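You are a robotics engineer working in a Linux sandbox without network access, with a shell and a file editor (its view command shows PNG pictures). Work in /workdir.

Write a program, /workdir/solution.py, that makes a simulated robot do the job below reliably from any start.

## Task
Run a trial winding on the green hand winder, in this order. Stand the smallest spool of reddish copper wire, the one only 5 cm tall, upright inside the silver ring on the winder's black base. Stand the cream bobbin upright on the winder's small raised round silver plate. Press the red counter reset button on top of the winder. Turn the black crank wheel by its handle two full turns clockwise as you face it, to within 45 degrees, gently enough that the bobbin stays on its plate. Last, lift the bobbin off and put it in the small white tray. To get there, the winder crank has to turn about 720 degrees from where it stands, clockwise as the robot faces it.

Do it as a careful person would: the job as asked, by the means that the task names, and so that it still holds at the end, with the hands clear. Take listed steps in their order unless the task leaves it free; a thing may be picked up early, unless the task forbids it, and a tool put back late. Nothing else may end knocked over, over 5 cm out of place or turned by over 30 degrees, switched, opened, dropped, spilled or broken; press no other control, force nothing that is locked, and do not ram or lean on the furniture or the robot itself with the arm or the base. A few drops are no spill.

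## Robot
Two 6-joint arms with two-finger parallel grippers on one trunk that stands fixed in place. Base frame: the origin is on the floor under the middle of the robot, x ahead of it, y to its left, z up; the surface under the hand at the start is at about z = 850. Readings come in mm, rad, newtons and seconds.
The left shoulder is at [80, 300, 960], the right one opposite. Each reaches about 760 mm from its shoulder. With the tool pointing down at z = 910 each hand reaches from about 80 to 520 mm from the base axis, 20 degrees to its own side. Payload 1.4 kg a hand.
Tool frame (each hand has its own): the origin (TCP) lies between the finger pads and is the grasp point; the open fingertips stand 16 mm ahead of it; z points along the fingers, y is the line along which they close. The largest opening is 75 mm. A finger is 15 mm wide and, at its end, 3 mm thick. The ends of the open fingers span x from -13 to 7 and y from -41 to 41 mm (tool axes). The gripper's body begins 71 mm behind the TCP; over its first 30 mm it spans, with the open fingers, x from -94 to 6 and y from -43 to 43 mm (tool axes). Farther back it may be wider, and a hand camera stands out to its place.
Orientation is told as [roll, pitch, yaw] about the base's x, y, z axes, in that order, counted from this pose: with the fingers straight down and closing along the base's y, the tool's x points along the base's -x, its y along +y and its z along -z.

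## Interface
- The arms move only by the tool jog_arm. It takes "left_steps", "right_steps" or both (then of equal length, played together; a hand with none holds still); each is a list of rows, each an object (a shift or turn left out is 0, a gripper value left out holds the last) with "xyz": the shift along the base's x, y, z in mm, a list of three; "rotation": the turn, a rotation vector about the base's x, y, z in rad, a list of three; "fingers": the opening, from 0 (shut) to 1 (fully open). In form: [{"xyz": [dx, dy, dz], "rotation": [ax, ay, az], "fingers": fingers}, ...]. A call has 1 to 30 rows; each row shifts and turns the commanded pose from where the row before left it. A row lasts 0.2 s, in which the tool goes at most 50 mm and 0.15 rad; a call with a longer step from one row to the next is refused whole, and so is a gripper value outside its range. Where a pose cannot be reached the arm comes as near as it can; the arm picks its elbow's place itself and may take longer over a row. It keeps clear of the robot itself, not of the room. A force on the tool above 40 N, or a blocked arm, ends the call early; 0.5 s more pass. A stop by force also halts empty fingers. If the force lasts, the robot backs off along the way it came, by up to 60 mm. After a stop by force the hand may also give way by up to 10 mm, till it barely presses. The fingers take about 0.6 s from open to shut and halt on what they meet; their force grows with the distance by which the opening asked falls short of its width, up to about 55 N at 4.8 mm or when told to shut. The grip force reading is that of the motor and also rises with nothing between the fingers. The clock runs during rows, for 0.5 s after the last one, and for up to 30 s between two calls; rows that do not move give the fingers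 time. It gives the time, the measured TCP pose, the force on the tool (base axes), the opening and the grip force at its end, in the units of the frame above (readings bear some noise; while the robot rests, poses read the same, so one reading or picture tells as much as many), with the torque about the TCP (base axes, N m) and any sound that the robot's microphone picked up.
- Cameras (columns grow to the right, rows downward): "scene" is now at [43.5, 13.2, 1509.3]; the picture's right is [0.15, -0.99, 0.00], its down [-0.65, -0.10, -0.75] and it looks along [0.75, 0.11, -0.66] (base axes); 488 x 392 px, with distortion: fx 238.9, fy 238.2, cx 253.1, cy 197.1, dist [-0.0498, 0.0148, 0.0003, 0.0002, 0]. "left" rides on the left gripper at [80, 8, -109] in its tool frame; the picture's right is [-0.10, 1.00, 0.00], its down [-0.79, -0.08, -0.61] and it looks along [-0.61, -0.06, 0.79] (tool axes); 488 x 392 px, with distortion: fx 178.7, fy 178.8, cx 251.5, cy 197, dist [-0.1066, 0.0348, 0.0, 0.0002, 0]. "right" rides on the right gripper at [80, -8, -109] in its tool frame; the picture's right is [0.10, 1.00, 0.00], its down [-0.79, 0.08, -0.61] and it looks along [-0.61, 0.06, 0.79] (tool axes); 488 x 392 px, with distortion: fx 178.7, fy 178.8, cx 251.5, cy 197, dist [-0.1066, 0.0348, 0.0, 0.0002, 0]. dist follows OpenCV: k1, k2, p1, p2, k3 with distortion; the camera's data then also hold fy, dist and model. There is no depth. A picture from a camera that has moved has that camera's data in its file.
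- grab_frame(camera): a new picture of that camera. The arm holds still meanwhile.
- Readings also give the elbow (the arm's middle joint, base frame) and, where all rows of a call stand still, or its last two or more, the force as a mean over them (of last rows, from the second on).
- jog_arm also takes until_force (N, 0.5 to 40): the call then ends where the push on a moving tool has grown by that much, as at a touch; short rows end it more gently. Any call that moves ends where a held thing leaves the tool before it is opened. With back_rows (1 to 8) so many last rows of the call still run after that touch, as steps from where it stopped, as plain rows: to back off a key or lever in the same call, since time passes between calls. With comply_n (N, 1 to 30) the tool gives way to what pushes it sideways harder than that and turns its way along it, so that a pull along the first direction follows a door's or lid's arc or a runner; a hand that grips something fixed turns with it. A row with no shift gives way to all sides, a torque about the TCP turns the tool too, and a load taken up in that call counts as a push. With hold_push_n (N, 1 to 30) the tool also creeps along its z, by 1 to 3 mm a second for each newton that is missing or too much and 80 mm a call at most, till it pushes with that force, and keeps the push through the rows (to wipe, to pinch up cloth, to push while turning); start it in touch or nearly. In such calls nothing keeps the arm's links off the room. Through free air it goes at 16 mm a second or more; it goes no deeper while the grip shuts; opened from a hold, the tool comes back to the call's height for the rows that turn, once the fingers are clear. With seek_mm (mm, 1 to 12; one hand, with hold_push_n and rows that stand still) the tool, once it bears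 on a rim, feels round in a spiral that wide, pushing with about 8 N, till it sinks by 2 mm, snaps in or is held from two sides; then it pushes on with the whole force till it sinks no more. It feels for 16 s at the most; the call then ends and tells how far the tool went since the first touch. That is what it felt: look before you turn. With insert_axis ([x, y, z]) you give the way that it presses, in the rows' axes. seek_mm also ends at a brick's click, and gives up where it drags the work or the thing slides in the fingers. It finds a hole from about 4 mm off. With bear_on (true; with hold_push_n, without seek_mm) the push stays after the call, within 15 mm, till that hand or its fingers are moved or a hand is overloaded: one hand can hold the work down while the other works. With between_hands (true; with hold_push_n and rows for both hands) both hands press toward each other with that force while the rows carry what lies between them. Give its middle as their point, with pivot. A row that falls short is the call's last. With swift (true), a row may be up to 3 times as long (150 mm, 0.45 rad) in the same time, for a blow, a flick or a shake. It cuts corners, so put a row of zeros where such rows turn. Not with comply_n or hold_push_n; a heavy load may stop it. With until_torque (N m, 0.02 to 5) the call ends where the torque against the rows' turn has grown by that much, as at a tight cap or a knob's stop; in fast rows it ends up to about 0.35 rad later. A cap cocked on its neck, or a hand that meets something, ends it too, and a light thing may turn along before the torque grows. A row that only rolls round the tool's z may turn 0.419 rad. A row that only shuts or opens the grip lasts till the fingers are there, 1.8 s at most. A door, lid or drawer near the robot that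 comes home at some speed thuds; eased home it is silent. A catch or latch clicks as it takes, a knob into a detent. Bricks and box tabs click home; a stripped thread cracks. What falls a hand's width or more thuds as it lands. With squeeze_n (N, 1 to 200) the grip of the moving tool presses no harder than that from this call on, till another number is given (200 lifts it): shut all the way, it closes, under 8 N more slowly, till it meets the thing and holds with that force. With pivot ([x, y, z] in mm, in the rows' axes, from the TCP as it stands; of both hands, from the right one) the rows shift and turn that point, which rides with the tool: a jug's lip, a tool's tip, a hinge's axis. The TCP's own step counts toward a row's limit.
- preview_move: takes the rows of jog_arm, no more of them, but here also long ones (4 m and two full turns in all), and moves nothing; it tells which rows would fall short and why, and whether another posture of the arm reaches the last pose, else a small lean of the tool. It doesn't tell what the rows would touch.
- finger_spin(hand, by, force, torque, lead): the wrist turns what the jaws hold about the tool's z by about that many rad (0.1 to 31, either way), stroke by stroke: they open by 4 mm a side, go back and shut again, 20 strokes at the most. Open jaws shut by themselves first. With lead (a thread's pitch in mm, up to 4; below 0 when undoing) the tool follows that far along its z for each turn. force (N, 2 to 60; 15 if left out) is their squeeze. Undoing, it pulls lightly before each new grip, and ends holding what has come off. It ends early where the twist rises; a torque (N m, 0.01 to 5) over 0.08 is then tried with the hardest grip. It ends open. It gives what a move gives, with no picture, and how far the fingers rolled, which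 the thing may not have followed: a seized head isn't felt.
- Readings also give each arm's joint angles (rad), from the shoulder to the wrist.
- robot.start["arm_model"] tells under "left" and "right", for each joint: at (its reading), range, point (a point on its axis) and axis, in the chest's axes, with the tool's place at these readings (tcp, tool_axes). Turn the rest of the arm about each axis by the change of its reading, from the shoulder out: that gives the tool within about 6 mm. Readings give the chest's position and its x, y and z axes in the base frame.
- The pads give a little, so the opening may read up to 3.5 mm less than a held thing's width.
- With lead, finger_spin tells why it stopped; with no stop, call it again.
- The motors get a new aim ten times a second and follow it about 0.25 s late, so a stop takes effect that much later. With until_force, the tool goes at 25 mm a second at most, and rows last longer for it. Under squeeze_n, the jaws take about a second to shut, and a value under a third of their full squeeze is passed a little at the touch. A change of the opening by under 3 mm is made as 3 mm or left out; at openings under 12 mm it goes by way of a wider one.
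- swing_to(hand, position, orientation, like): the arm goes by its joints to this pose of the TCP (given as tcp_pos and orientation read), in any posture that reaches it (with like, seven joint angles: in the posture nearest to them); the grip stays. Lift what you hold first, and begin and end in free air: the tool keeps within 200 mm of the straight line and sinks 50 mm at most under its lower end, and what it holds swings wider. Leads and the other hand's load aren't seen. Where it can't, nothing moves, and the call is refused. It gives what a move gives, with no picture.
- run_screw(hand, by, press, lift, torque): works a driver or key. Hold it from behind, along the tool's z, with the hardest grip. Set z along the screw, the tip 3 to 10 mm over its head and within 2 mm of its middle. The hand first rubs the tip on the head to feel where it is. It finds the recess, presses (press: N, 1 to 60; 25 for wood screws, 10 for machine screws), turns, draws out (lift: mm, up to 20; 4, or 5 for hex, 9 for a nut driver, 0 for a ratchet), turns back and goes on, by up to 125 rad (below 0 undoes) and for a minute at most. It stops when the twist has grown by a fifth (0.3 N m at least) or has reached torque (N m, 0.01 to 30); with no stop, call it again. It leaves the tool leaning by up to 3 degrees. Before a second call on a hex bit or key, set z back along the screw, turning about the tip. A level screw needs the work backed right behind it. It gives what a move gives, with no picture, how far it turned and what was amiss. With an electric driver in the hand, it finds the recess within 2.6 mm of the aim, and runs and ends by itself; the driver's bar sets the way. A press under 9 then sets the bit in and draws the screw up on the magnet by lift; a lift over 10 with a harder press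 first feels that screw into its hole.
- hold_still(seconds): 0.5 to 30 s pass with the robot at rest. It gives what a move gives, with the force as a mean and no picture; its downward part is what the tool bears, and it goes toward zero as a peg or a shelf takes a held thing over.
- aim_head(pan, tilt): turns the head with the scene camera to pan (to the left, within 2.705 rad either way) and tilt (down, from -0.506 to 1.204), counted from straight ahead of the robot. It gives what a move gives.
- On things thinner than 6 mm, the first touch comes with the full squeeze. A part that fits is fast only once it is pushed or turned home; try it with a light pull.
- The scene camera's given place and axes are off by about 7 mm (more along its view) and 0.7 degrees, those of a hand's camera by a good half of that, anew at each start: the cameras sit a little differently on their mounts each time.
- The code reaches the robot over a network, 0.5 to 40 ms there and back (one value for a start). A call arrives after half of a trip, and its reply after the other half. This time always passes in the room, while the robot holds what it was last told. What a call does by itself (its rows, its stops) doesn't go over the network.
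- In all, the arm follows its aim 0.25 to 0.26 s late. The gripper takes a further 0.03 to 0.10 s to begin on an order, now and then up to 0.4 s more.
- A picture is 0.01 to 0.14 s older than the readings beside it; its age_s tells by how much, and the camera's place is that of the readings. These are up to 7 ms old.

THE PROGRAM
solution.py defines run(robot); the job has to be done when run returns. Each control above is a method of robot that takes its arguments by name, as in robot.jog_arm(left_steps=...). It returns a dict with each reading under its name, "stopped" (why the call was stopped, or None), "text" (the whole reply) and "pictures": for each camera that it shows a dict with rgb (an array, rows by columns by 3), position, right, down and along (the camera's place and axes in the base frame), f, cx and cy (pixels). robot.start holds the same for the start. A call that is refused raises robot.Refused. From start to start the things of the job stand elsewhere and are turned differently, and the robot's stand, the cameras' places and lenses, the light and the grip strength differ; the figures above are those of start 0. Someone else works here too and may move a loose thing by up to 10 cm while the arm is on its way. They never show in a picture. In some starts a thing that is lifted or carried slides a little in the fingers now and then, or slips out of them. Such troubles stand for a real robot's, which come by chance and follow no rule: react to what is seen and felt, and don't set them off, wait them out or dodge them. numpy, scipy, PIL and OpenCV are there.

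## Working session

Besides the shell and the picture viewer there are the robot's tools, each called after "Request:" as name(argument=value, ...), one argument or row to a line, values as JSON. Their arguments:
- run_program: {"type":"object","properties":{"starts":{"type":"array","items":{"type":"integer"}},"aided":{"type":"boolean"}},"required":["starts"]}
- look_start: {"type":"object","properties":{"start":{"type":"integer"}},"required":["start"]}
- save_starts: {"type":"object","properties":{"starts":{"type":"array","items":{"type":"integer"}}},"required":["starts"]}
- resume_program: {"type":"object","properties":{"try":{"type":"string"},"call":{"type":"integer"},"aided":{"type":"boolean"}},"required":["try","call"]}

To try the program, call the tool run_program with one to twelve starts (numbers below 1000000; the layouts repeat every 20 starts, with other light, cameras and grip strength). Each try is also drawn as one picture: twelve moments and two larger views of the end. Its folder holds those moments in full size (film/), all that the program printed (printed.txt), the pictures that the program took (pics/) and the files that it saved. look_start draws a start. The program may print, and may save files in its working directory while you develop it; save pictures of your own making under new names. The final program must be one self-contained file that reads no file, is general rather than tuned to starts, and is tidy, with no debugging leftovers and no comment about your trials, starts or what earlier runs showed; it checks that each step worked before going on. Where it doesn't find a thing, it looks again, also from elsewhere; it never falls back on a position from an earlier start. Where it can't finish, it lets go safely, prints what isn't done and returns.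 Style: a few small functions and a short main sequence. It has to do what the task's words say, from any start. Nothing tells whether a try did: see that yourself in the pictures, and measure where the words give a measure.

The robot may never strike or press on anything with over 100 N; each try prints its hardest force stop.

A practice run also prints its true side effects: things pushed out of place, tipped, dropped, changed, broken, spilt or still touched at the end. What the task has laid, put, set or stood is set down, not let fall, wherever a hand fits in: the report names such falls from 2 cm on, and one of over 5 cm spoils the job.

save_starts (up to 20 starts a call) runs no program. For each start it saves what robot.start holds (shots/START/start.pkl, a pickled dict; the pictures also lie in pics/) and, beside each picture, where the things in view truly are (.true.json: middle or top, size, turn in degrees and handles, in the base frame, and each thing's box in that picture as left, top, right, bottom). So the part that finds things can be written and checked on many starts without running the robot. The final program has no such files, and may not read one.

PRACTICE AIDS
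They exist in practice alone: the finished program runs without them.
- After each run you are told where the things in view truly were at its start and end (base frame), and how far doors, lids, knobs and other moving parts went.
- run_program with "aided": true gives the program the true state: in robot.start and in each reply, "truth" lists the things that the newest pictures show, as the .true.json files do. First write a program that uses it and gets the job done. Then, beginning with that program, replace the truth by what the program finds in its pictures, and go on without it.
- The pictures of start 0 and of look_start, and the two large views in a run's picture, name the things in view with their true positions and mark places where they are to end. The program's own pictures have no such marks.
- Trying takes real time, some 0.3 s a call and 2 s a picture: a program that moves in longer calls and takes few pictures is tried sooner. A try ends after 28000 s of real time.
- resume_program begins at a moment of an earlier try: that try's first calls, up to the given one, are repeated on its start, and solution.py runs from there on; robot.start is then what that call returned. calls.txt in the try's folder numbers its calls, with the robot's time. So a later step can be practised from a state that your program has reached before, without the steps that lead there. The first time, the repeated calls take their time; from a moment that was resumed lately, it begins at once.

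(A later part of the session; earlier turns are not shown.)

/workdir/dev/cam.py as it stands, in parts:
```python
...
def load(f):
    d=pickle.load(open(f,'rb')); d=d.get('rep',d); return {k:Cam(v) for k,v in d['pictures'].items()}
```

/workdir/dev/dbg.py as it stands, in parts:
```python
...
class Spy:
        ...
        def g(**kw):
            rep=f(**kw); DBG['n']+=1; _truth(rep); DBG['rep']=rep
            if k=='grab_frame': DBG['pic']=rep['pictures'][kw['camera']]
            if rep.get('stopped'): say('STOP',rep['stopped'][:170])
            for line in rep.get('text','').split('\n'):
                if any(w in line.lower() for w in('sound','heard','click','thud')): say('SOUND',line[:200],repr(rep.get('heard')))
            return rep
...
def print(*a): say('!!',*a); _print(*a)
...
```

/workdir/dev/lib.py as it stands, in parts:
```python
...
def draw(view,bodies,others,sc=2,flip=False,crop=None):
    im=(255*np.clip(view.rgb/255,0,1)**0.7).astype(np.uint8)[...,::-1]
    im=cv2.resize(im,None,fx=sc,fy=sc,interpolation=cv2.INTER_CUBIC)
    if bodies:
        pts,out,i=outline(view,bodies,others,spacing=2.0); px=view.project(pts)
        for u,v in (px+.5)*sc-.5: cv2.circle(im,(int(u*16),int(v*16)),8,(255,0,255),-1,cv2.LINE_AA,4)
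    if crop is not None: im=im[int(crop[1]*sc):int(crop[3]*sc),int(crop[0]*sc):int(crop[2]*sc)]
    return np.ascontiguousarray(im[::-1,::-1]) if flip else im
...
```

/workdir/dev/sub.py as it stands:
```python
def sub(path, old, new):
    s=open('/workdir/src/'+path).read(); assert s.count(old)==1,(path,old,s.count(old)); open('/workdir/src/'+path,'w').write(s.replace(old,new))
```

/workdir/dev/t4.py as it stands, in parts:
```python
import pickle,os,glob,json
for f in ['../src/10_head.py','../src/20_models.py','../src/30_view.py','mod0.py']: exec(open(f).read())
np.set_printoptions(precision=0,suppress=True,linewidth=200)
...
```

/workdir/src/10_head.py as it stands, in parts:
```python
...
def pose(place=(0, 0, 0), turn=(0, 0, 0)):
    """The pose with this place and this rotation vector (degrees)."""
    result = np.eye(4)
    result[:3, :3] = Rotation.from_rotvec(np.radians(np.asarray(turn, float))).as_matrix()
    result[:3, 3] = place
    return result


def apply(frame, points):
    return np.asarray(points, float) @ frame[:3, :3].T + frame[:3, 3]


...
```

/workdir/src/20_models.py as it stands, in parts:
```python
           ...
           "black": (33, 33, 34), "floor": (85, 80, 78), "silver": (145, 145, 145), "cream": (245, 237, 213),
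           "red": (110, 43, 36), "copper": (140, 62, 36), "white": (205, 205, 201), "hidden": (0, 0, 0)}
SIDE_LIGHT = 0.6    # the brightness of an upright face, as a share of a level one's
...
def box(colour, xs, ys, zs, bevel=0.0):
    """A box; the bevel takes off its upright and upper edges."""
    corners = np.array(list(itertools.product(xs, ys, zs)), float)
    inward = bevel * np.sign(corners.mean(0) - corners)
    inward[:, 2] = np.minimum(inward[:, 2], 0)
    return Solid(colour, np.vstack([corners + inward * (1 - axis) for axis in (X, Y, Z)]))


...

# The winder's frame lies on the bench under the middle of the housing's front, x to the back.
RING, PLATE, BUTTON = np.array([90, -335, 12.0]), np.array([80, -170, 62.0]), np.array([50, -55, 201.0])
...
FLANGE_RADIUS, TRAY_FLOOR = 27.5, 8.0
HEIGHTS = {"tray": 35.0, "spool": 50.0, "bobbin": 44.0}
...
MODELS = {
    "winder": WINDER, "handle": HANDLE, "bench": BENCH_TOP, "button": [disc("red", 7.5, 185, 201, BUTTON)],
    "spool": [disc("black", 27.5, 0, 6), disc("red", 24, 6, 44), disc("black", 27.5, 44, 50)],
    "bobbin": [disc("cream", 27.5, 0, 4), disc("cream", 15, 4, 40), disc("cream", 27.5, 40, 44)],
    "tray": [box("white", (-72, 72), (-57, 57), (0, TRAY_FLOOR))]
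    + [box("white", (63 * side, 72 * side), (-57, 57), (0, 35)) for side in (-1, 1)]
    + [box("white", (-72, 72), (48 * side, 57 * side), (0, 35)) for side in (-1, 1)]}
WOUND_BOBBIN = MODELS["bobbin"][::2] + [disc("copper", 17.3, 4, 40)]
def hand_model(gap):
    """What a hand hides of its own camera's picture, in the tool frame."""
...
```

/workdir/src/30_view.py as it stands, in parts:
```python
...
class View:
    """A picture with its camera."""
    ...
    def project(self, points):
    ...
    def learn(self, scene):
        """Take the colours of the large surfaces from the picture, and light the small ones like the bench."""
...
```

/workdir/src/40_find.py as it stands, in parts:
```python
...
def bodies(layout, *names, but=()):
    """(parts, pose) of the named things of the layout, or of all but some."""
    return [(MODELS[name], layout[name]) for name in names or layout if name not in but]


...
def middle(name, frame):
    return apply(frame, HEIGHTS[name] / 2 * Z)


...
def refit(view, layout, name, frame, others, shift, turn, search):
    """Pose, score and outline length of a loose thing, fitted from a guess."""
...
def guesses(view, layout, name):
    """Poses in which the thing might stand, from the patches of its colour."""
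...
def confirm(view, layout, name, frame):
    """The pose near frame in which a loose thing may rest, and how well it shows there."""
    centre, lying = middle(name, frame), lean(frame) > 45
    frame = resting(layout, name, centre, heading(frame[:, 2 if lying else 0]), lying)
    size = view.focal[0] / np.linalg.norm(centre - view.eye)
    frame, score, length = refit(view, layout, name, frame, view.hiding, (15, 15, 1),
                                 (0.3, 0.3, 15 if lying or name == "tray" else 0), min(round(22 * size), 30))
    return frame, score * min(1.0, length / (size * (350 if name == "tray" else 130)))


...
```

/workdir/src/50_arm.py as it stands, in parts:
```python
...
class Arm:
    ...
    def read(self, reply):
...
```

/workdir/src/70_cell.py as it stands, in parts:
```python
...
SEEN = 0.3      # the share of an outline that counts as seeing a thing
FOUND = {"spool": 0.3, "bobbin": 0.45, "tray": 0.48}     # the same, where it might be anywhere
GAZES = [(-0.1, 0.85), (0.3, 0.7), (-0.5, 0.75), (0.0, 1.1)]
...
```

View /workdir/dev/a.png

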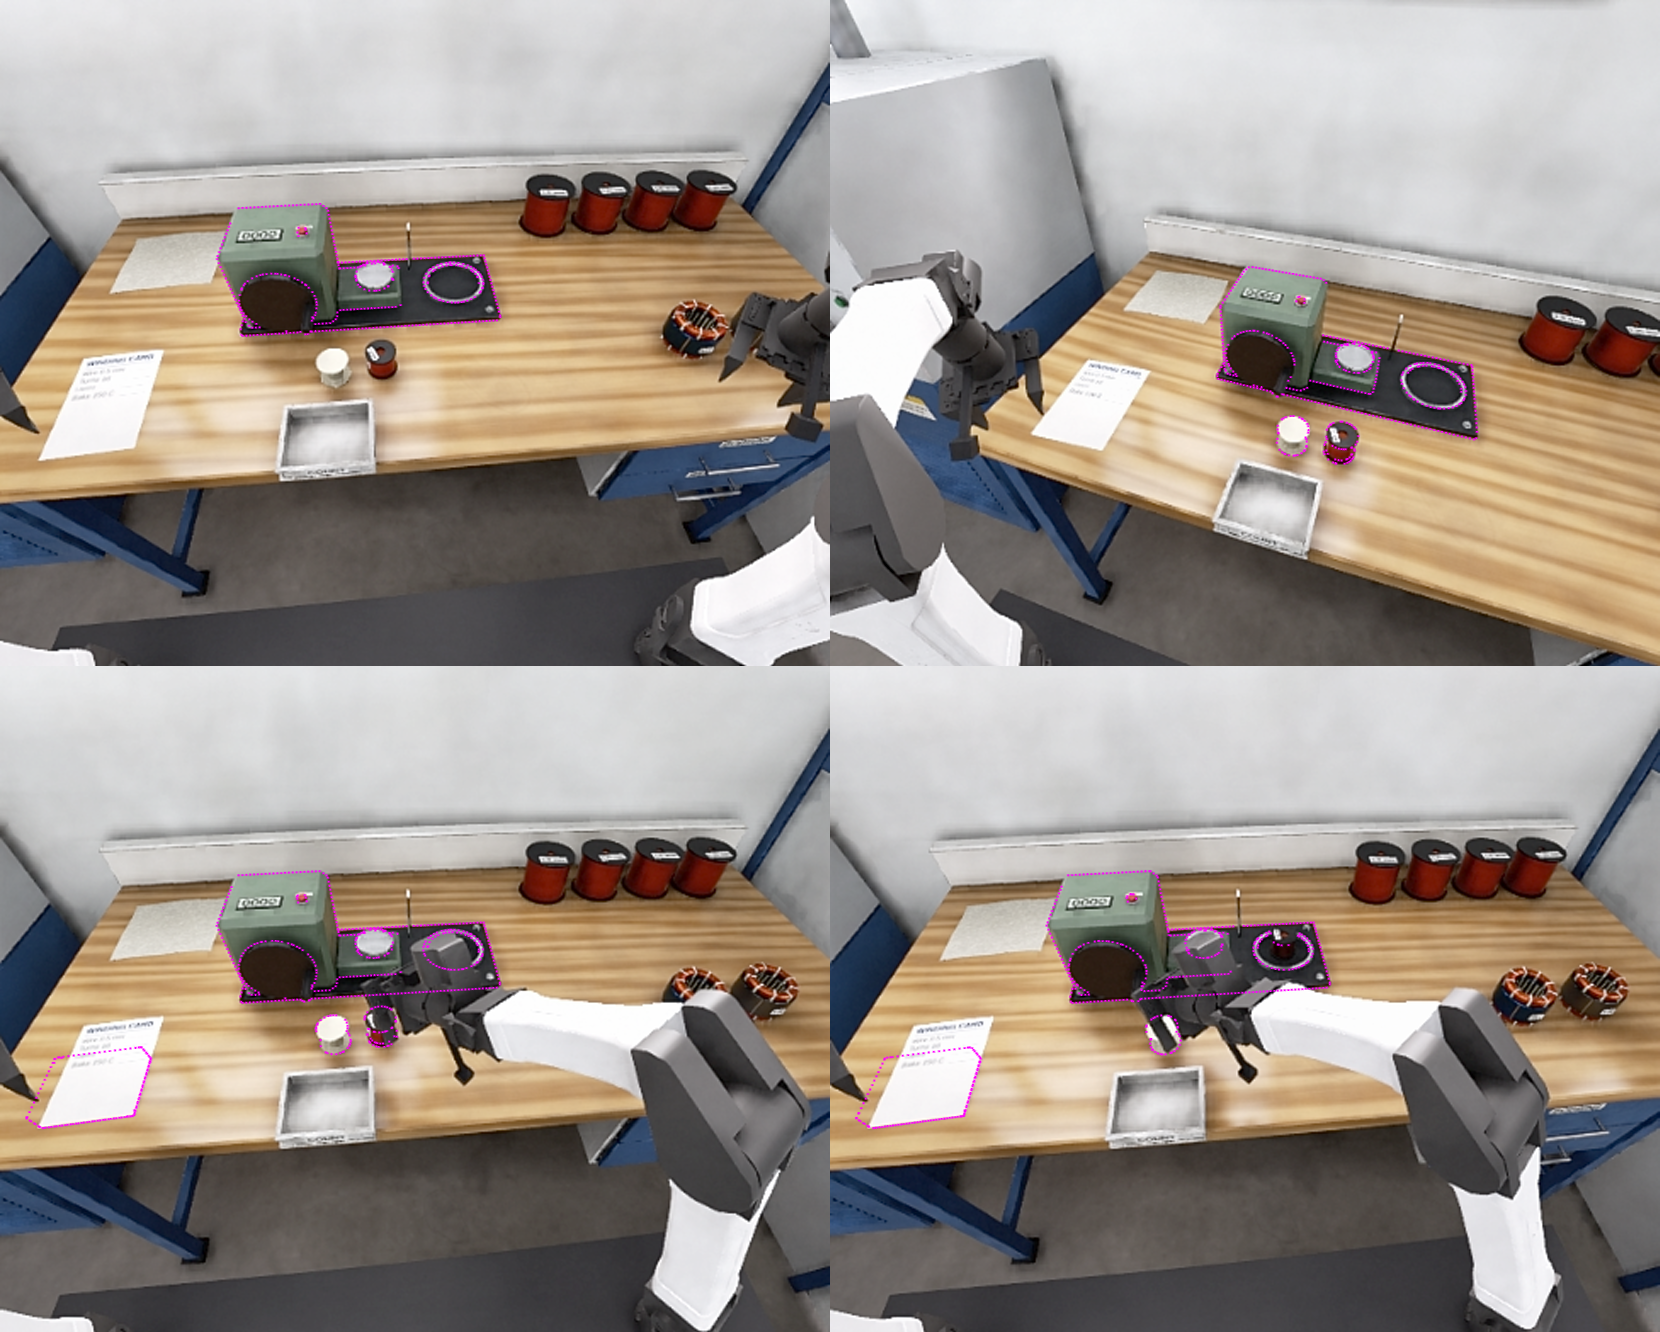

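```bash
cd /workdir; cat > dev/tr1.py <<'E'
"tray candidates in the first head picture of each run"
exec(open('/workdir/dev/lib.py').read())
from multiprocessing import Pool
def one(f):
    d=pickle.load(open(f,'rb'))
    if d['pose'] is None: return f+' none'
    v=View(d['pic']); v.pose=d['pose']; L=dict(d['layout']); T=d['truth']
    L.pop('tray',None); v.learn(bodies(L))
    t=T['counting tray']
    P=apply(L['winder'],np.array(t['centre'])-[*T['winder crank']['pivot'][:2],850])
    res=[confirm(v,L,'tray',g) for g in guesses(v,L,'tray')]
    good=[s for F,s in res if np.linalg.norm(F[:2,3]-P[:2])<15]
    bad=[(s,F[:2,3]) for F,s in res if np.linalg.norm(F[:2,3]-P[:2])>=15]
    F,s=confirm(v,L,'tray',pose((*P[:2],850),(0,0,t['yaw']+90)))
    b=max(bad,key=lambda p:p[0],default=(0,0))
    return '%s true-start %.2f good %.2f bad %.2f %s  true %s yaw %s'%(f[14:],s,max(good,default=0),b[0],b[1],P[:2],t['yaw'])
fs=[sorted(glob.glob(r+'/head*.pkl'))[0] for r in sorted(glob.glob('/workdir/runs/02[0-9]_*')) if glob.glob(r+'/head*.pkl')]
with Pool(8) as p:
    for r in p.map(one,fs): print(r)
E
nproc; time python3 dev/tr1.py
```

```text
2
020_start10/head005.pkl true-start 0.30 good 0.64 bad 0.30 [ 447.6 -150.6]  true [ 434.6 -164.1] yaw -85.0
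020_start11/head005.pkl true-start 0.31 good 0.56 bad 0.16 [ 374.7 -109.5]  true [ 376.4 -126.4] yaw 44.0
020_start12/head005.pkl true-start 0.43 good 0.71 bad 0.43 [335.6 -28.7]  true [353.9 -20.5] yaw -20.0
020_start13/head005.pkl true-start 0.45 good 0.75 bad 0.45 [ 434.4 -110. ]  true [ 447.9 -127. ] yaw 178.0
020_start14/head005.pkl true-start 0.47 good 0.79 bad 0.47 [ 395.1 -255.8]  true [ 398.3 -235.4] yaw 34.0
020_start15/head005.pkl true-start 0.39 good 0.71 bad 0.39 [ 429.8 -324.2]  true [ 444. -309.] yaw 9.0
020_start16/head005.pkl true-start 0.24 good 0.50 bad 0.23 [389.9 125.3]  true [405.8 109.5] yaw -90.0
020_start17/head005.pkl true-start 0.34 good 0.65 bad 0.34 [369.7 -69.9]  true [372.7 -47.7] yaw -141.0
020_start18/head005.pkl true-start 0.38 good 0.66 bad 0.38 [ 511.3 -245.5]  true [ 522.7 -226. ] yaw 21.0
020_start19/head005.pkl true-start 0.51 good 0.76 bad 0.46 [ 385.6 -209.3]  true [ 382.4 -227.3] yaw 127.0
021_start11/head005.pkl true-start 0.32 good 0.59 bad 0.21 [718.1 -19.9]  true [ 376.5 -126.6] yaw 44.0
021_start13/head005.pkl true-start 0.45 good 0.75 bad 0.60 [437.7 539.6]  true [ 450.2 -126.1] yaw 178.0
021_start18/head005.pkl true-start 0.39 good 0.66 bad 0.39 [ 510.9 -245.3]  true [ 522.  -226.1] yaw 21.0
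021_start19/head005.pkl true-start 0.50 good 0.77 bad 0.46 [ 385.3 -209.1]  true [ 382.1 -227. ] yaw 127.0
022_start0/head005.pkl true-start 0.41 good 0.69 bad 0.40 [ 437.5 -162.1]  true [ 423.8 -146.2] yaw 88.0
022_start1/head005.pkl true-start 0.33 good 0.65 bad 0.26 [ 338.9 -137.4]  true [ 354.7 -150.6] yaw 93.0
022_start11/head005.pkl true-start 0.31 good 0.56 bad 0.19 [718.9 -19.6]  true [ 376.4 -126.3] yaw 44.0
022_start18/head005.pkl true-start 0.37 good 0.65 bad 0.37 [ 511.2 -245.2]  true [ 522.5 -226.2] yaw 21.0
022_start4/head005.pkl true-start 0.33 good 0.73 bad 0.14 [708.7 -21.2]  true [ 349.2 -148.4] yaw -91.0
022_start6/head005.pkl true-start 0.35 good 0.66 bad 0.33 [379.3 -35.5]  true [371.9 -52.5] yaw 110.0
023_start11/head005.pkl true-start 0.32 good 0.60 bad 0.14 [713.8 -39.5]  true [ 376.4 -126.8] yaw 44.0
023_start18/head005.pkl true-start 0.37 good 0.65 bad 0.37 [ 511.4 -245.4]  true [ 523.  -226.2] yaw 21.0
023_start20/head005.pkl true-start 0.35 good 0.69 bad 0.35 [ 436.3 -156.6]  true [ 420.7 -140.2] yaw 88.0
023_start21/head005.pkl true-start 0.28 good 0.60 bad 0.25 [ 327.2 -126.2]  true [ 341.4 -138.6] yaw 93.0
023_start22/head005.pkl true-start 0.46 good 0.73 bad 0.24 [422. 227.]  true [ 404.6 -270.6] yaw 75.0
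023_start25/head005.pkl true-start 0.41 good 0.75 bad 0.40 [ 442.8 -101. ]  true [441.5 -77.4] yaw -128.0
023_start26/head005.pkl true-start 0.36 good 0.65 bad 0.35 [386.7 -42.1]  true [379.2 -60.3] yaw 110.0
023_start27/head005.pkl true-start 0.32 good 0.72 bad 0.33 [ 406.2 -159.2]  true [ 390.3 -173.9] yaw 87.0
024_start28/head005.pkl true-start 0.44 good 0.74 bad 0.43 [ 419.2 -224.1]  true [ 411.2 -203.9] yaw -113.0
024_start29/head005.pkl true-start 0.43 good 0.79 bad 0.42 [457.5  46.8]  true [438.8  59.1] yaw 101.0
024_start30/head005.pkl true-start 0.38 good 0.71 bad 0.38 [ 442.9 -130.5]  true [ 429.8 -144. ] yaw -85.0
024_start31/head005.pkl true-start 0.29 good 0.56 bad 0.16 [697.4   3.9]  true [ 367.6 -108.8] yaw 44.0
024_start32/head005.pkl true-start 0.37 good 0.63 bad 0.37 [340.6 -43.1]  true [359.9 -35.5] yaw -20.0
024_start33/head005.pkl true-start 0.44 good 0.71 bad 0.43 [ 435.8 -116.7]  true [ 451.6 -130.7] yaw 178.0
024_start34/head005.pkl true-start 0.43 good 0.78 bad 0.44 [ 381.6 -248.4]  true [ 386.2 -224.6] yaw 34.0
024_start35/head005.pkl true-start 0.39 good 0.71 bad 0.39 [ 427.5 -323.1]  true [ 442.3 -306.1] yaw 9.0
024_start36/head005.pkl true-start 0.13 good 0.47 bad 0.22 [394.  137.3]  true [381.4 124.9] yaw -90.0
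024_start37/head005.pkl true-start 0.37 good 0.62 bad 0.36 [388.2 -56.8]  true [394.  -33.8] yaw -141.0
024_start38/head005.pkl true-start 0.37 good 0.69 bad 0.37 [ 513.8 -248.5]  true [ 523.1 -227.7] yaw 21.0
024_start39/head005.pkl true-start 0.50 good 0.82 bad 0.34 [ 387.2 -215.1]  true [ 386.7 -232.6] yaw 127.0
real	0m16.643s
user	0m32.439s
sys	0m0.266s
```

```bash
cd /workdir; cat > dev/tr2.py <<'E'
"tray crops with the fitted outline"
exec(open('/workdir/dev/lib.py').read())
ims=[];raw=[]
for r in sys.argv[1:]:
    f=sorted(glob.glob(f'/workdir/runs/{r}/head*.pkl'))[0]
    d=pickle.load(open(f,'rb'))
    v=View(d['pic']); v.pose=d['pose']; L=dict(d['layout']); T=d['truth']
    L.pop('tray',None); v.learn(bodies(L))
    t=T['counting tray']
    P=apply(L['winder'],np.array(t['centre'])-[*T['winder crank']['pivot'][:2],850])
    F,s=confirm(v,L,'tray',pose((*P[:2],850),(0,0,t['yaw'])))
    print(r,s,F[:3,3]-P,t['size'])
    u,w=v.project(P[None])[0].round()
    ims.append(draw(v,[(MODELS['tray'],F)],bodies(L),4,False,(u-50,w-45,u+50,w+45)))
    raw.append(draw(v,None,None,4,False,(u-50,w-45,u+50,w+45)))
cv2.imwrite('/workdir/dev/a.png',np.vstack([np.hstack(ims),np.hstack(raw)]))
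E
python3 dev/tr2.py 024_start36 020_start16 024_start31 024_start39
```

```text
024_start36 0.45847088171754374 [ -1.2  -2.6 -16.9] [140.0, 110.0, 35.0]
020_start16 0.455744205270465 [ -0.7   0.8 -17. ] [140.0, 110.0, 35.0]
024_start31 0.5621510665447366 [  0.4  -1.5 -16.6] [140.0, 110.0, 35.0]
024_start39 0.8087424704334301 [  0.7  -1.4 -16.9] [140.0, 110.0, 35.0]
```

View /workdir/dev/a.png

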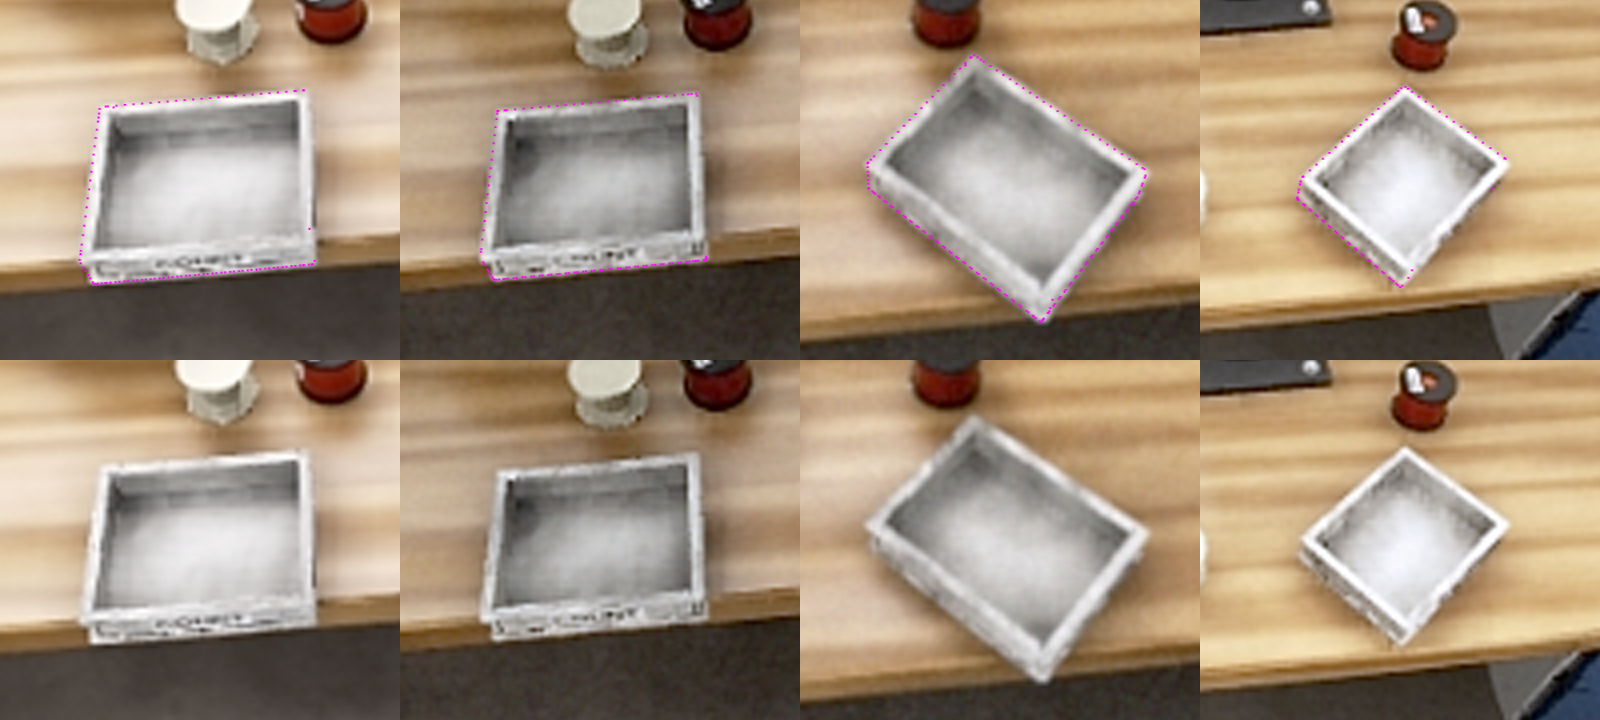

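```bash
cd /workdir; cp -r src src_bak1; cat > dev/e1.py <<'E'
exec(open('/workdir/dev/sub.py').read())
sub('20_models.py','''"white": (205, 205, 201), "hidden": (0, 0, 0)}''','''"white": (205, 205, 201), "shadow": (120, 120, 118),
           "hidden": (0, 0, 0)}''')
sub('20_models.py','''    "tray": [box("white", (-72, 72), (-57, 57), (0, TRAY_FLOOR))]
    + [box("white", (63 * side, 72 * side), (-57, 57), (0, 35)) for side in (-1, 1)]
    + [box("white", (-72, 72), (48 * side, 57 * side), (0, 35)) for side in (-1, 1)]}''',
'''    "tray": [box("shadow", (-63, 63), (-48, 48), (0, TRAY_FLOOR)),
             *walls("shadow", (62.9, 47.9), (64, 49), 34.9), *walls("white", (63, 48), (72, 57), 35)]}''')
sub('20_models.py','''# The winder's frame lies''','''def walls(colour, inner, outer, height):
    """Four walls round the origin, given by their inner and outer corner."""
    (a, b), (c, d) = inner, outer
    return [box(colour, xs, ys, (0, height)) for side in (-1, 1)
            for xs, ys in (((a * side, c * side), (-d, d)), ((-c, c), (b * side, d * side)))]


# The winder's frame lies''')
E
python3 dev/e1.py; python3 dev/tr2.py 024_start36 020_start16 024_start31 024_start39
```

```text
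024_start36 0.4981126747044901 [ -2.9  -5.9 -16.7] [140.0, 110.0, 35.0]
020_start16 0.5818193564354969 [ -2.9  -1.3 -16.6] [140.0, 110.0, 35.0]
024_start31 0.5869315592624678 [ -1.9  -1.9 -16.7] [140.0, 110.0, 35.0]
024_start39 0.7045400968233921 [ -1.2  -1.7 -16.8] [140.0, 110.0, 35.0]
```

View /workdir/dev/a.png

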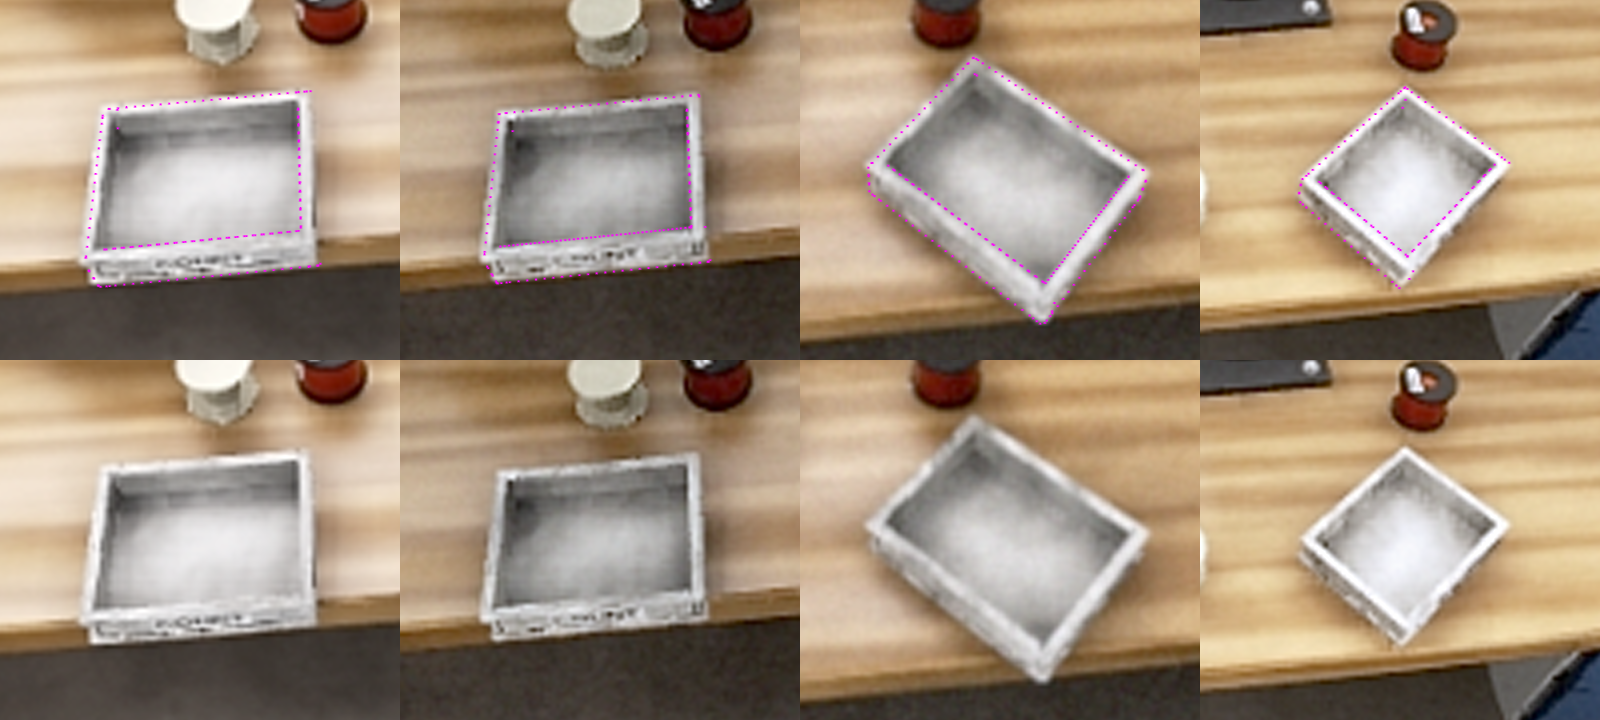

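```bash
cd /workdir; cat > dev/e1.py <<'E'
exec(open('/workdir/dev/sub.py').read())
sub('20_models.py','''*walls("shadow", (62.9, 47.9), (64, 49), 34.9), *walls("white", (63, 48), (72, 57), 35)]}''',
'''*walls("shadow", (62.4, 47.4), (62.5, 47.5), 34.9), *walls("white", (62.5, 47.5), (71.5, 56.5), 35)]}''')
E
python3 dev/e1.py; python3 dev/tr2.py 024_start36 020_start16 024_start31 024_start39
cat > dev/tr1.py <<'E'
"true and false candidates in the early head pictures of each run"
exec(open('/workdir/dev/lib.py').read())
from multiprocessing import Pool
NAMES={'spool':'copper wire spool','bobbin':'coil bobbin','tray':'counting tray'}
name=sys.argv[1]
def one(f):
    d=pickle.load(open(f,'rb'))
    if d['pose'] is None: return f+' none'
    v=View(d['pic']); v.pose=d['pose']; L={k:x for k,x in d['layout'].items() if k not in HEIGHTS}; T=d['truth']
    v.learn(bodies(L))
    t=T[NAMES[name]]
    P=apply(L['winder'],np.array(t['centre'])-[*T['winder crank']['pivot'][:2],850])
    res=[confirm(v,L,name,g) for g in guesses(v,L,name)]
    good=max([(s,F[:2,3]-P[:2]) for F,s in res if np.linalg.norm(F[:2,3]-P[:2])<15],key=lambda p:p[0],default=(0,0))
    bad=[(s,F[:2,3]) for F,s in res if np.linalg.norm(F[:2,3]-P[:2])>=(50 if name=='tray' else 20)]
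    b=max(bad,key=lambda p:p[0],default=(0,0))
    return '%s good %.2f %s bad %.2f %s'%(f[14:],*good,b[0],b[1])
fs=[f for r in sorted(glob.glob('/workdir/runs/02[0-9]_*')) for f in sorted(glob.glob(r+'/head00*.pkl'))]
with Pool(2) as p:
    for r in p.map(one,fs): print(r)
E
python3 dev/tr1.py tray
```

```text
024_start36 0.4413485506816736 [ -1.1  -1.9 -16.6] [140.0, 110.0, 35.0]
020_start16 0.5245713097904825 [ -1.8  -0.5 -16.4] [140.0, 110.0, 35.0]
024_start31 0.5354063381659677 [ -1.9  -1.9 -16.4] [140.0, 110.0, 35.0]
024_start39 0.6893931423524304 [ -0.1  -0.9 -16.7] [140.0, 110.0, 35.0]
020_start10/head005.pkl good 0.59 [-1.6 -0.5] bad 0.15 [738.9  24.6]
020_start11/head005.pkl good 0.61 [-4.2  0.2] bad 0.16 [717.3 -36.6]
020_start12/head005.pkl good 0.59 [0.5 1.2] bad 0.15 [703.7 -17.2]
020_start13/head005.pkl good 0.68 [-0.6  2.7] bad 0.14 [737.7 101.4]
020_start14/head005.pkl good 0.55 [ 0.2 -0.4] bad 0.21 [720.  -81.3]
020_start15/head005.pkl good 0.63 [-2.7  1.8] bad 0.38 [767.2 -45.6]
020_start16/head005.pkl good 0.53 [-1.9  0.7] bad 0.00 0
020_start17/head005.pkl good 0.62 [-2.  -1.2] bad 0.18 [426.5 104.7]
020_start18/head005.pkl good 0.61 [-3.8 -0.6] bad 0.18 [ 636.5 -108.9]
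020_start19/head005.pkl good 0.53 [ 0.7 -2.2] bad 0.14 [374.4 256.3]
021_start11/head005.pkl good 0.63 [-4.   0.6] bad 0.16 [717.1 -36.7]
021_start13/head005.pkl good 0.69 [-1.2  2.5] bad 0.29 [436.7 539.7]
021_start18/head005.pkl good 0.64 [-3.5 -0.5] bad 0.16 [776.7 -12.9]
021_start19/head005.pkl good 0.54 [ 0.5 -2.7] bad 0.14 [374.4 255.6]
022_start0/head005.pkl good 0.63 [-1.3  0. ] bad 0.15 [783.6 -90.7]
022_start1/head005.pkl good 0.56 [-1.3 -1. ] bad 0.16 [ 731.6 -119.1]
022_start11/head005.pkl good 0.61 [-4.1  0.2] bad 0.16 [717.3 -36.7]
022_start18/head005.pkl good 0.62 [-3.6 -0.2] bad 0.19 [777.1 -13. ]
022_start4/head005.pkl good 0.57 [-0.8 -3.1] bad 0.15 [719.3  -7.8]
022_start6/head005.pkl good 0.56 [-2.1 -1.1] bad 0.16 [426.4 103.9]
023_start11/head005.pkl good 0.62 [-3.6  0.7] bad 0.14 [728.8 -49. ]
023_start18/head005.pkl good 0.63 [-4.1 -0.5] bad 0.17 [ 636.  -109.6]
023_start20/head005.pkl good 0.57 [ 0.6 -0.4] bad 0.22 [785.8 -46.7]
023_start21/head005.pkl good 0.50 [ 0.6 -1.9] bad 0.17 [ 716.3 -128.6]
023_start22/head005.pkl good 0.55 [-1.3  0.6] bad 0.17 [771.9  31.8]
023_start25/head005.pkl good 0.66 [-1.9 -3.1] bad 0.18 [788.2  59.3]
023_start26/head005.pkl good 0.64 [-2.5 -0.1] bad 0.19 [731.4 -13.9]
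023_start27/head005.pkl good 0.66 [-0.3  1.3] bad 0.19 [742.2  50.4]
024_start28/head005.pkl good 0.62 [1.4 2.6] bad 0.19 [747.7 -32.8]
024_start29/head005.pkl good 0.64 [0.2 0.7] bad 0.35 [756.1   3.9]
024_start30/head005.pkl good 0.61 [-0.6 -1.8] bad 0.25 [714.8  62.4]
024_start31/head005.pkl good 0.54 [-1.9 -2. ] bad 0.17 [479.8  87.9]
024_start32/head005.pkl good 0.53 [-2.7 -0.3] bad 0.22 [721.1 -24.7]
024_start33/head005.pkl good 0.61 [-2.5 -1.2] bad 0.15 [725.   91.9]
024_start34/head005.pkl good 0.64 [-1.5 -3.4] bad 0.37 [710.8 -43. ]
024_start35/head005.pkl good 0.66 [-3.2  0.4] bad 0.20 [786.7 -65. ]
024_start36/head005.pkl good 0.45 [-1.2 -1.9] bad 0.15 [762.4  48.6]
024_start36/head008.pkl good 0.43 [-3.6 -2.9] bad 0.23 [463.2 514.3]
024_start37/head005.pkl good 0.62 [-4.8 -2.1] bad 0.19 [445.2 116.1]
024_start38/head005.pkl good 0.63 [-1.1 -1.6] bad 0.16 [636.6 -90.1]
024_start39/head005.pkl good 0.69 [-0.2 -0.9] bad 0.23 [706.5  36.1]
```

```bash
cd /workdir; cat > dev/tr3.py <<'E'
"tray crops with per-point clarity"
exec(open('/workdir/dev/lib.py').read())
ims=[]
_eo=edge_offsets; LAST={}
def edge_offsets(view,pixels,normals,expected,reach):
    r=_eo(view,pixels,normals,expected,reach); LAST.update(p=pixels,o=r[0],c=r[1],n=normals,e=expected); return r
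for a in sys.argv[1:]:
    r,*pos=a.split(':')
    f=sorted(glob.glob(f'/workdir/runs/{r}/head*.pkl'))[0]
    d=pickle.load(open(f,'rb'))
    v=View(d['pic']); v.pose=d['pose']; L=dict(d['layout']); T=d['truth']
    L.pop('tray',None); v.learn(bodies(L))
    t=T['counting tray']
    P=apply(L['winder'],np.array(t['centre'])-[*T['winder crank']['pivot'][:2],850])
    G=pose((*P[:2],850),(0,0,t['yaw']))
    if pos:
        G=max([confirm(v,L,'tray',g) for g in guesses(v,L,'tray') if g[0,3]>690],key=lambda p:p[1])[0]; P=G[:3,3]
    F,s=confirm(v,L,'tray',G)
    print(r,s,F[:3,3]-P,LAST['c'].mean(),np.abs(LAST['o']).mean())
    u,w=v.project(P[None])[0].round(); sc=6
    im=draw(v,None,None,sc,False)
    for p,o,c,n in zip(LAST['p'],LAST['o'],LAST['c'],LAST['n']):
        a=(p+.5)*sc-.5; b=(p+o*n+.5)*sc-.5
        cv2.line(im,tuple(a.round().astype(int)),tuple(b.round().astype(int)),(255,0,0),1)
        cv2.circle(im,tuple(a.round().astype(int)),2,(0,int(255*c),int(255*(1-c))),-1)
    ims.append(im[int((w-35)*sc):int((w+35)*sc),int((u-45)*sc):int((u+45)*sc)])
cv2.imwrite('/workdir/dev/a.png',np.vstack([np.hstack(ims[:3]),np.hstack(ims[3:])]))
E
python3 dev/tr3.py 024_start36 023_start21 024_start31 020_start19 020_start15:b 024_start34:b
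```

```text
024_start36 0.4413485506816736 [ -1.1  -1.9 -16.6] 0.5969921888702657 0.7726791360619228
023_start21 0.5000639392990873 [  0.6  -2.2 -16.3] 0.6546873201574092 0.733034466970763
024_start31 0.5354063381659677 [ -1.9  -1.9 -16.4] 0.6731595910100654 0.6161557463604156
020_start19 0.5295145967183423 [  0.7  -2.1 -16.6] 0.6133585636235749 0.5863594968443173
020_start15 0.325827384292742 [-3.   7.   0.1] 0.48636199590635193 0.8604961229759893
024_start34 0.3171758746314044 [-0.9  0.9  0.1] 0.40886501546803905 0.7983318175988366
```

View /workdir/dev/a.png

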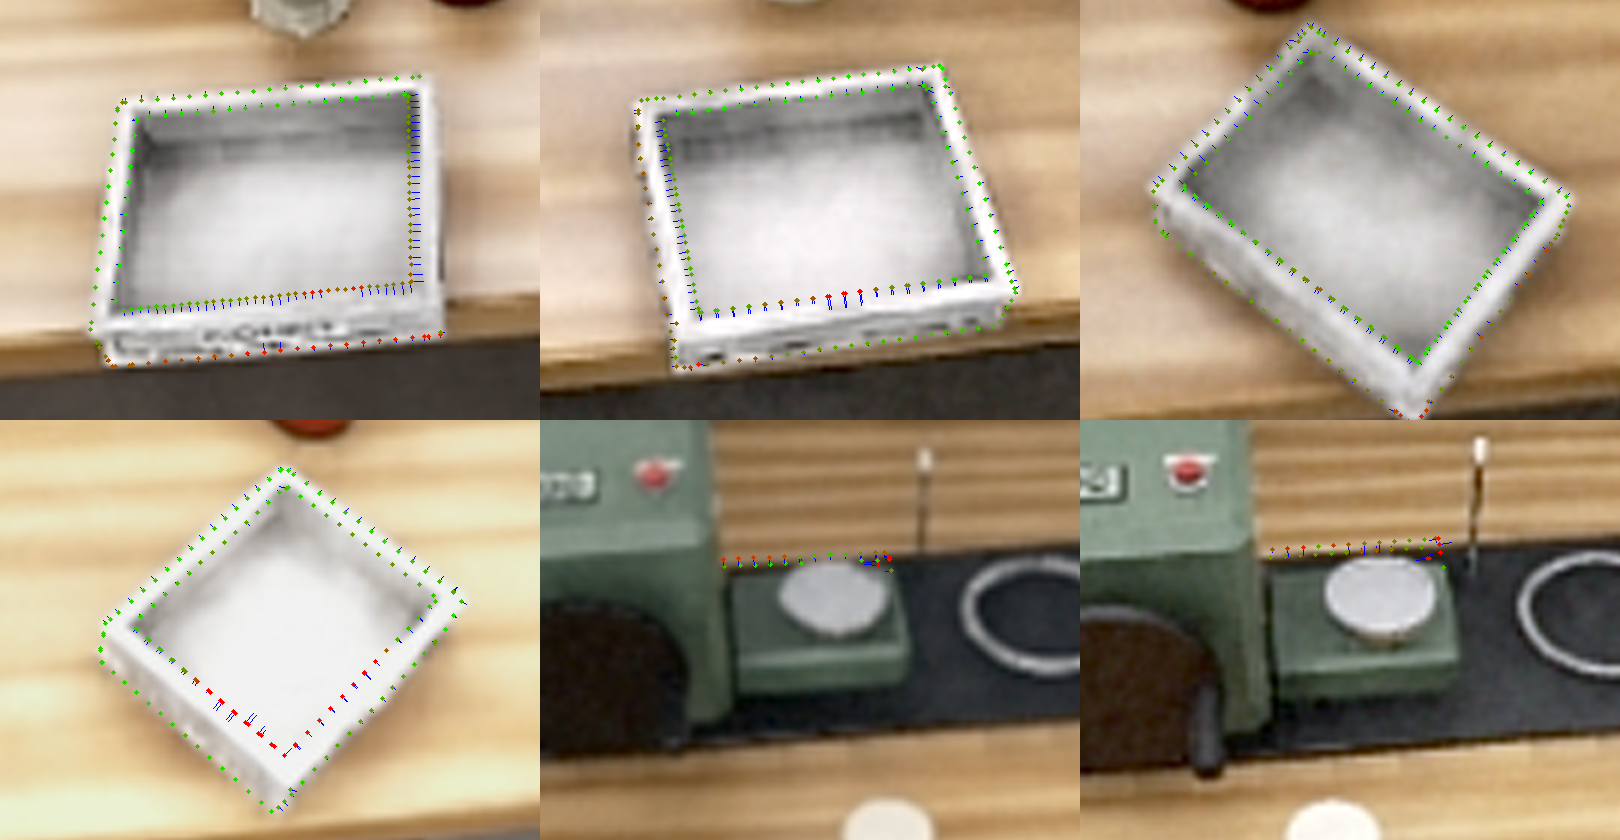

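```bash
cd /workdir; cat > dev/tr4.py <<'E'
"tray model variants on head and hand views"
exec(open('/workdir/dev/lib.py').read())
import re
def mk(inner,outer,floor='shadow',liner=True):
    a,b=inner
    return [box(floor,(-a,a),(-b,b),(0,8)),*(walls('shadow',(a-.1,b-.1),inner,34.9) if liner else []),*walls('white',inner,outer,35)]
V={'old':mk((63,48),(72,57),'white',False),'a':mk((64.5,49.5),(71,56)),'b':mk((65.5,50.5),(71,56)),'c':mk((65,50),(70,55)),'d':mk((64.5,49.5),(71,56),'white'),'e':mk((64.5,49.5),(71,56),'hidden')}
heads=[sorted(glob.glob(r+'/head*.pkl'))[0] for r in sorted(glob.glob('/workdir/runs/02[34]_*'))]
hands=[];bob=[]
for r in sorted(glob.glob('/workdir/runs/02[34]_*')):
    if '36' in r: continue
    t=open(r+'/log.txt').read()
    m=re.search(r'\[(\d+) \d+s\]    see tray',t); hands.append(r+'/look%03d.pkl'%int(m.group(1)))
    m=re.search(r'\[(\d+) \d+s\]    see bobbin',t[m.end():]); bob.append(r+'/look%03d.pkl'%int(m.group(1)))
def ev(f,name):
    d=pickle.load(open(f,'rb')); v=View(d['pic']); v.pose=d['pose']; L=dict(d['layout']); T=d['truth']
    hid=[]
    if 'tool' in d:
        hid=[(hand_model(d['gap']),d['tool'])]+([(MODELS[d['load'][0]],d['tool']@d['load'][1])] if d['load'] else [])
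    v.learn(bodies(L)+hid)
    t=T[{'tray':'counting tray','bobbin':'coil bobbin'}[name]]
    P=apply(L['winder'],np.array(t['centre'])-[*T['winder crank']['pivot'][:2],850])
    if 'tool' in d: F,s,l=refit(v,L,name,L[name],hid,(9,9,5),(2,2,6),14)
    else:
        F,s,l=refit(v,L,name,pose((*P[:2],850),(0,0,t['yaw'])),[],(15,15,1),(.3,.3,15),8); l/=v.focal[0]/np.linalg.norm(P-v.eye)
    return s,l,np.linalg.norm((middle(name,F)-P)[:2])
np.set_printoptions(precision=2)
for k,m in V.items():
    MODELS['tray']=m
    for lab,fs,name in(('head',heads,'tray'),('hand',hands,'tray'),('bobbin',bob,'bobbin')):
        R_=np.array([ev(f,name) for f in fs]); print(k,lab,'score',np.percentile(R_[:,0],[0,10,50]),'len',np.percentile(R_[:,1],[0,50]).round(),'err',np.percentile(R_[:,2],[50,100]))
E
python3 dev/tr4.py
```

```text
old head score [0.53 0.61 0.71] len [443. 629.] err [1.86 3.3 ]
old hand score [0.36 0.42 0.54] len [312. 472.] err [2.82 9.58]
old bobbin score [0.6  0.61 0.68] len [150. 188.] err [2.58 8.83]
a head score [0.58 0.63 0.69] len [1087. 1251.] err [2.24 4.48]
a hand score [0.34 0.46 0.54] len [ 835. 1042.] err [2.32 8.64]
a bobbin score [0.57 0.61 0.68] len [155. 188.] err [2.62 9.17]
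b head score [0.58 0.6  0.67] len [1079. 1249.] err [2.09 3.95]
b hand score [0.34 0.46 0.53] len [ 840. 1038.] err [2.38 8.05]
b bobbin score [0.6  0.61 0.68] len [152. 190.] err [2.53 9.15]
c head score [0.5  0.54 0.62] len [1058. 1246.] err [2.29 4.43]
c hand score [0.31 0.38 0.53] len [ 850. 1055.] err [2.94 7.3 ]
c bobbin score [0.58 0.6  0.67] len [152. 190.] err [2.61 9.14]
d head score [0.5  0.52 0.6 ] len [ 889. 1059.] err [2.09 4.38]
d hand score [0.38 0.42 0.47] len [ 808. 1012.] err [2.29 8.51]
d bobbin score [0.58 0.62 0.69] len [155. 188.] err [2.62 9.01]
e head score [0.59 0.61 0.67] len [696. 876.] err [2.07 4.34]
e hand score [0.45 0.46 0.56] len [682. 835.] err [1.82 8.57]
e bobbin score [0.63 0.64 0.71] len [140. 155.] err [3.09 9.21]
```

```bash
cd /workdir; python3 - <<'E'
s=open('dev/tr4.py').read()
s=s.replace("heads=[","V={'g':mk((64.5,49.5),(71,56),'hidden')+[box('white',(-56,56),(-41,41),(0,8.1))],'h':mk((64.5,49.5),(71.5,56.5),'hidden')+[box('white',(-56,56),(-41,41),(0,8.1))],'i':mk((64,49),(71,56),'hidden')+[box('white',(-56,56),(-41,41),(0,8.1))]}\nheads=[",1)
open('dev/tr4.py','w').write(s)
E
python3 dev/tr4.py
```

```text
g head score [0.59 0.61 0.67] len [696. 876.] err [2.07 4.34]
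g hand score [0.45 0.46 0.56] len [682. 835.] err [2.07 8.57]
g bobbin score [0.59 0.62 0.69] len [150. 182.] err [2.6  9.16]
h head score [0.62 0.64 0.71] len [703. 884.] err [1.85 3.98]
h hand score [0.46 0.49 0.55] len [680. 848.] err [2.33 9.12]
h bobbin score [0.59 0.62 0.69] len [150. 185.] err [2.6  9.16]
i head score [0.6  0.62 0.68] len [686. 872.] err [1.94 4.31]
i hand score [0.44 0.48 0.55] len [682. 848.] err [2.23 8.74]
i bobbin score [0.59 0.62 0.7 ] len [150. 182.] err [2.55 9.14]
```

```bash
cd /workdir; cat > dev/e1.py <<'E'
exec(open('/workdir/dev/sub.py').read())
sub('20_models.py','''    "tray": [box("shadow", (-63, 63), (-48, 48), (0, TRAY_FLOOR)),
             *walls("shadow", (62.4, 47.4), (62.5, 47.5), 34.9), *walls("white", (62.5, 47.5), (71.5, 56.5), 35)]}''',
'''    "tray": [box("white", (-56, 56), (-41, 41), (0, TRAY_FLOOR)), box("hidden", (-65, 65), (-50, 50), (0, 7.9)),
             *walls("shadow", (64.4, 49.4), (64.5, 49.5), 34.9), *walls("white", (64.5, 49.5), (71.5, 56.5), 35)]}''')
sub('40_find.py','(350 if name','(620 if name')
sub('70_cell.py','"tray": 0.48}','"tray": 0.42}')
E
python3 dev/e1.py; python3 dev/tr1.py tray | awk '{print}' | sort -k3 -n | (head -8; echo; cat | sed 's/.*bad/bad/' | sort -k2 -n -r | head -8); python3 dev/tr1.py bobbin > /tmp/b.txt; python3 dev/tr1.py spool > /tmp/s.txt; for f in /tmp/b.txt /tmp/s.txt; do sort -k3 -n $f | head -5; sed 's/good.*bad/bad/' $f | sort -k3 -n -r | head -5; done
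```

```text
024_start31/head005.pkl good 0.62 [-0.1 -1.4] bad 0.15 [733.3   2.4]
020_start11/head005.pkl good 0.63 [-2.7  0.4] bad 0.20 [713.3 -27.9]
021_start11/head005.pkl good 0.63 [-2.8  0.7] bad 0.20 [713.5 -36.7]
022_start11/head005.pkl good 0.63 [-2.7  0.5] bad 0.21 [713.3 -25.8]
024_start36/head005.pkl good 0.63 [-1.3 -2.6] bad 0.25 [747.9  58.8]
024_start36/head008.pkl good 0.63 [-1.5 -3.7] bad 0.29 [463.1 514.4]
020_start16/head005.pkl good 0.64 [-1.3  0.9] bad 0.00 0
023_start11/head005.pkl good 0.64 [-2.3  0.5] bad 0.20 [713.6 -38.1]

021_start19/head005.pkl good 0.54 [ 0.6 -2.2] bad 0.19 [633.   30.5]
020_start16/head005.pkl good 0.56 [0.2 0.4] bad 0.17 [752.1  25.5]
020_start19/head005.pkl good 0.56 [ 0.9 -2.4] bad 0.29 [ 314.8 -606.4]
024_start37/head005.pkl good 0.56 [-2.  -0.9] bad 0.28 [661.8  36.7]
022_start18/head005.pkl good 0.60 [-1.4 -1.1] bad 0.12 [745.7 -13.5]
024_start36/head008.pkl bad 0.32 [411.9  73.6]
024_start28/head005.pkl bad 0.30 [ 617.7 -247.8]
024_start35/head005.pkl bad 0.29 [ 487.4 -327. ]
020_start19/head005.pkl bad 0.29 [ 314.8 -606.4]
020_start10/head005.pkl bad 0.29 [669.   22.4]
020_start11/head005.pkl good 0.42 [-0.   1.3] bad 0.22 [ 513.7 -649.7]
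022_start11/head005.pkl good 0.42 [-0.1  1.2] bad 0.23 [ 513.4 -649.9]
023_start11/head005.pkl good 0.42 [0.  1.3] bad 0.22 [ 514.2 -648.8]
024_start28/head005.pkl good 0.42 [ 3.5 -0.2] bad 0.00 0
021_start11/head005.pkl good 0.43 [-0.2  1.5] bad 0.20 [ 514.5 -648.7]
023_start25/head005.pkl bad 0.45 [ 571.8 -581.6]
020_start16/head005.pkl bad 0.39 [ 583.7 -601.4]
024_start36/head005.pkl bad 0.34 [ 553.2 -587.5]
024_start32/head005.pkl bad 0.31 [ 515.7 -629.6]
023_start20/head005.pkl bad 0.28 [ 572.4 -664.2]
```

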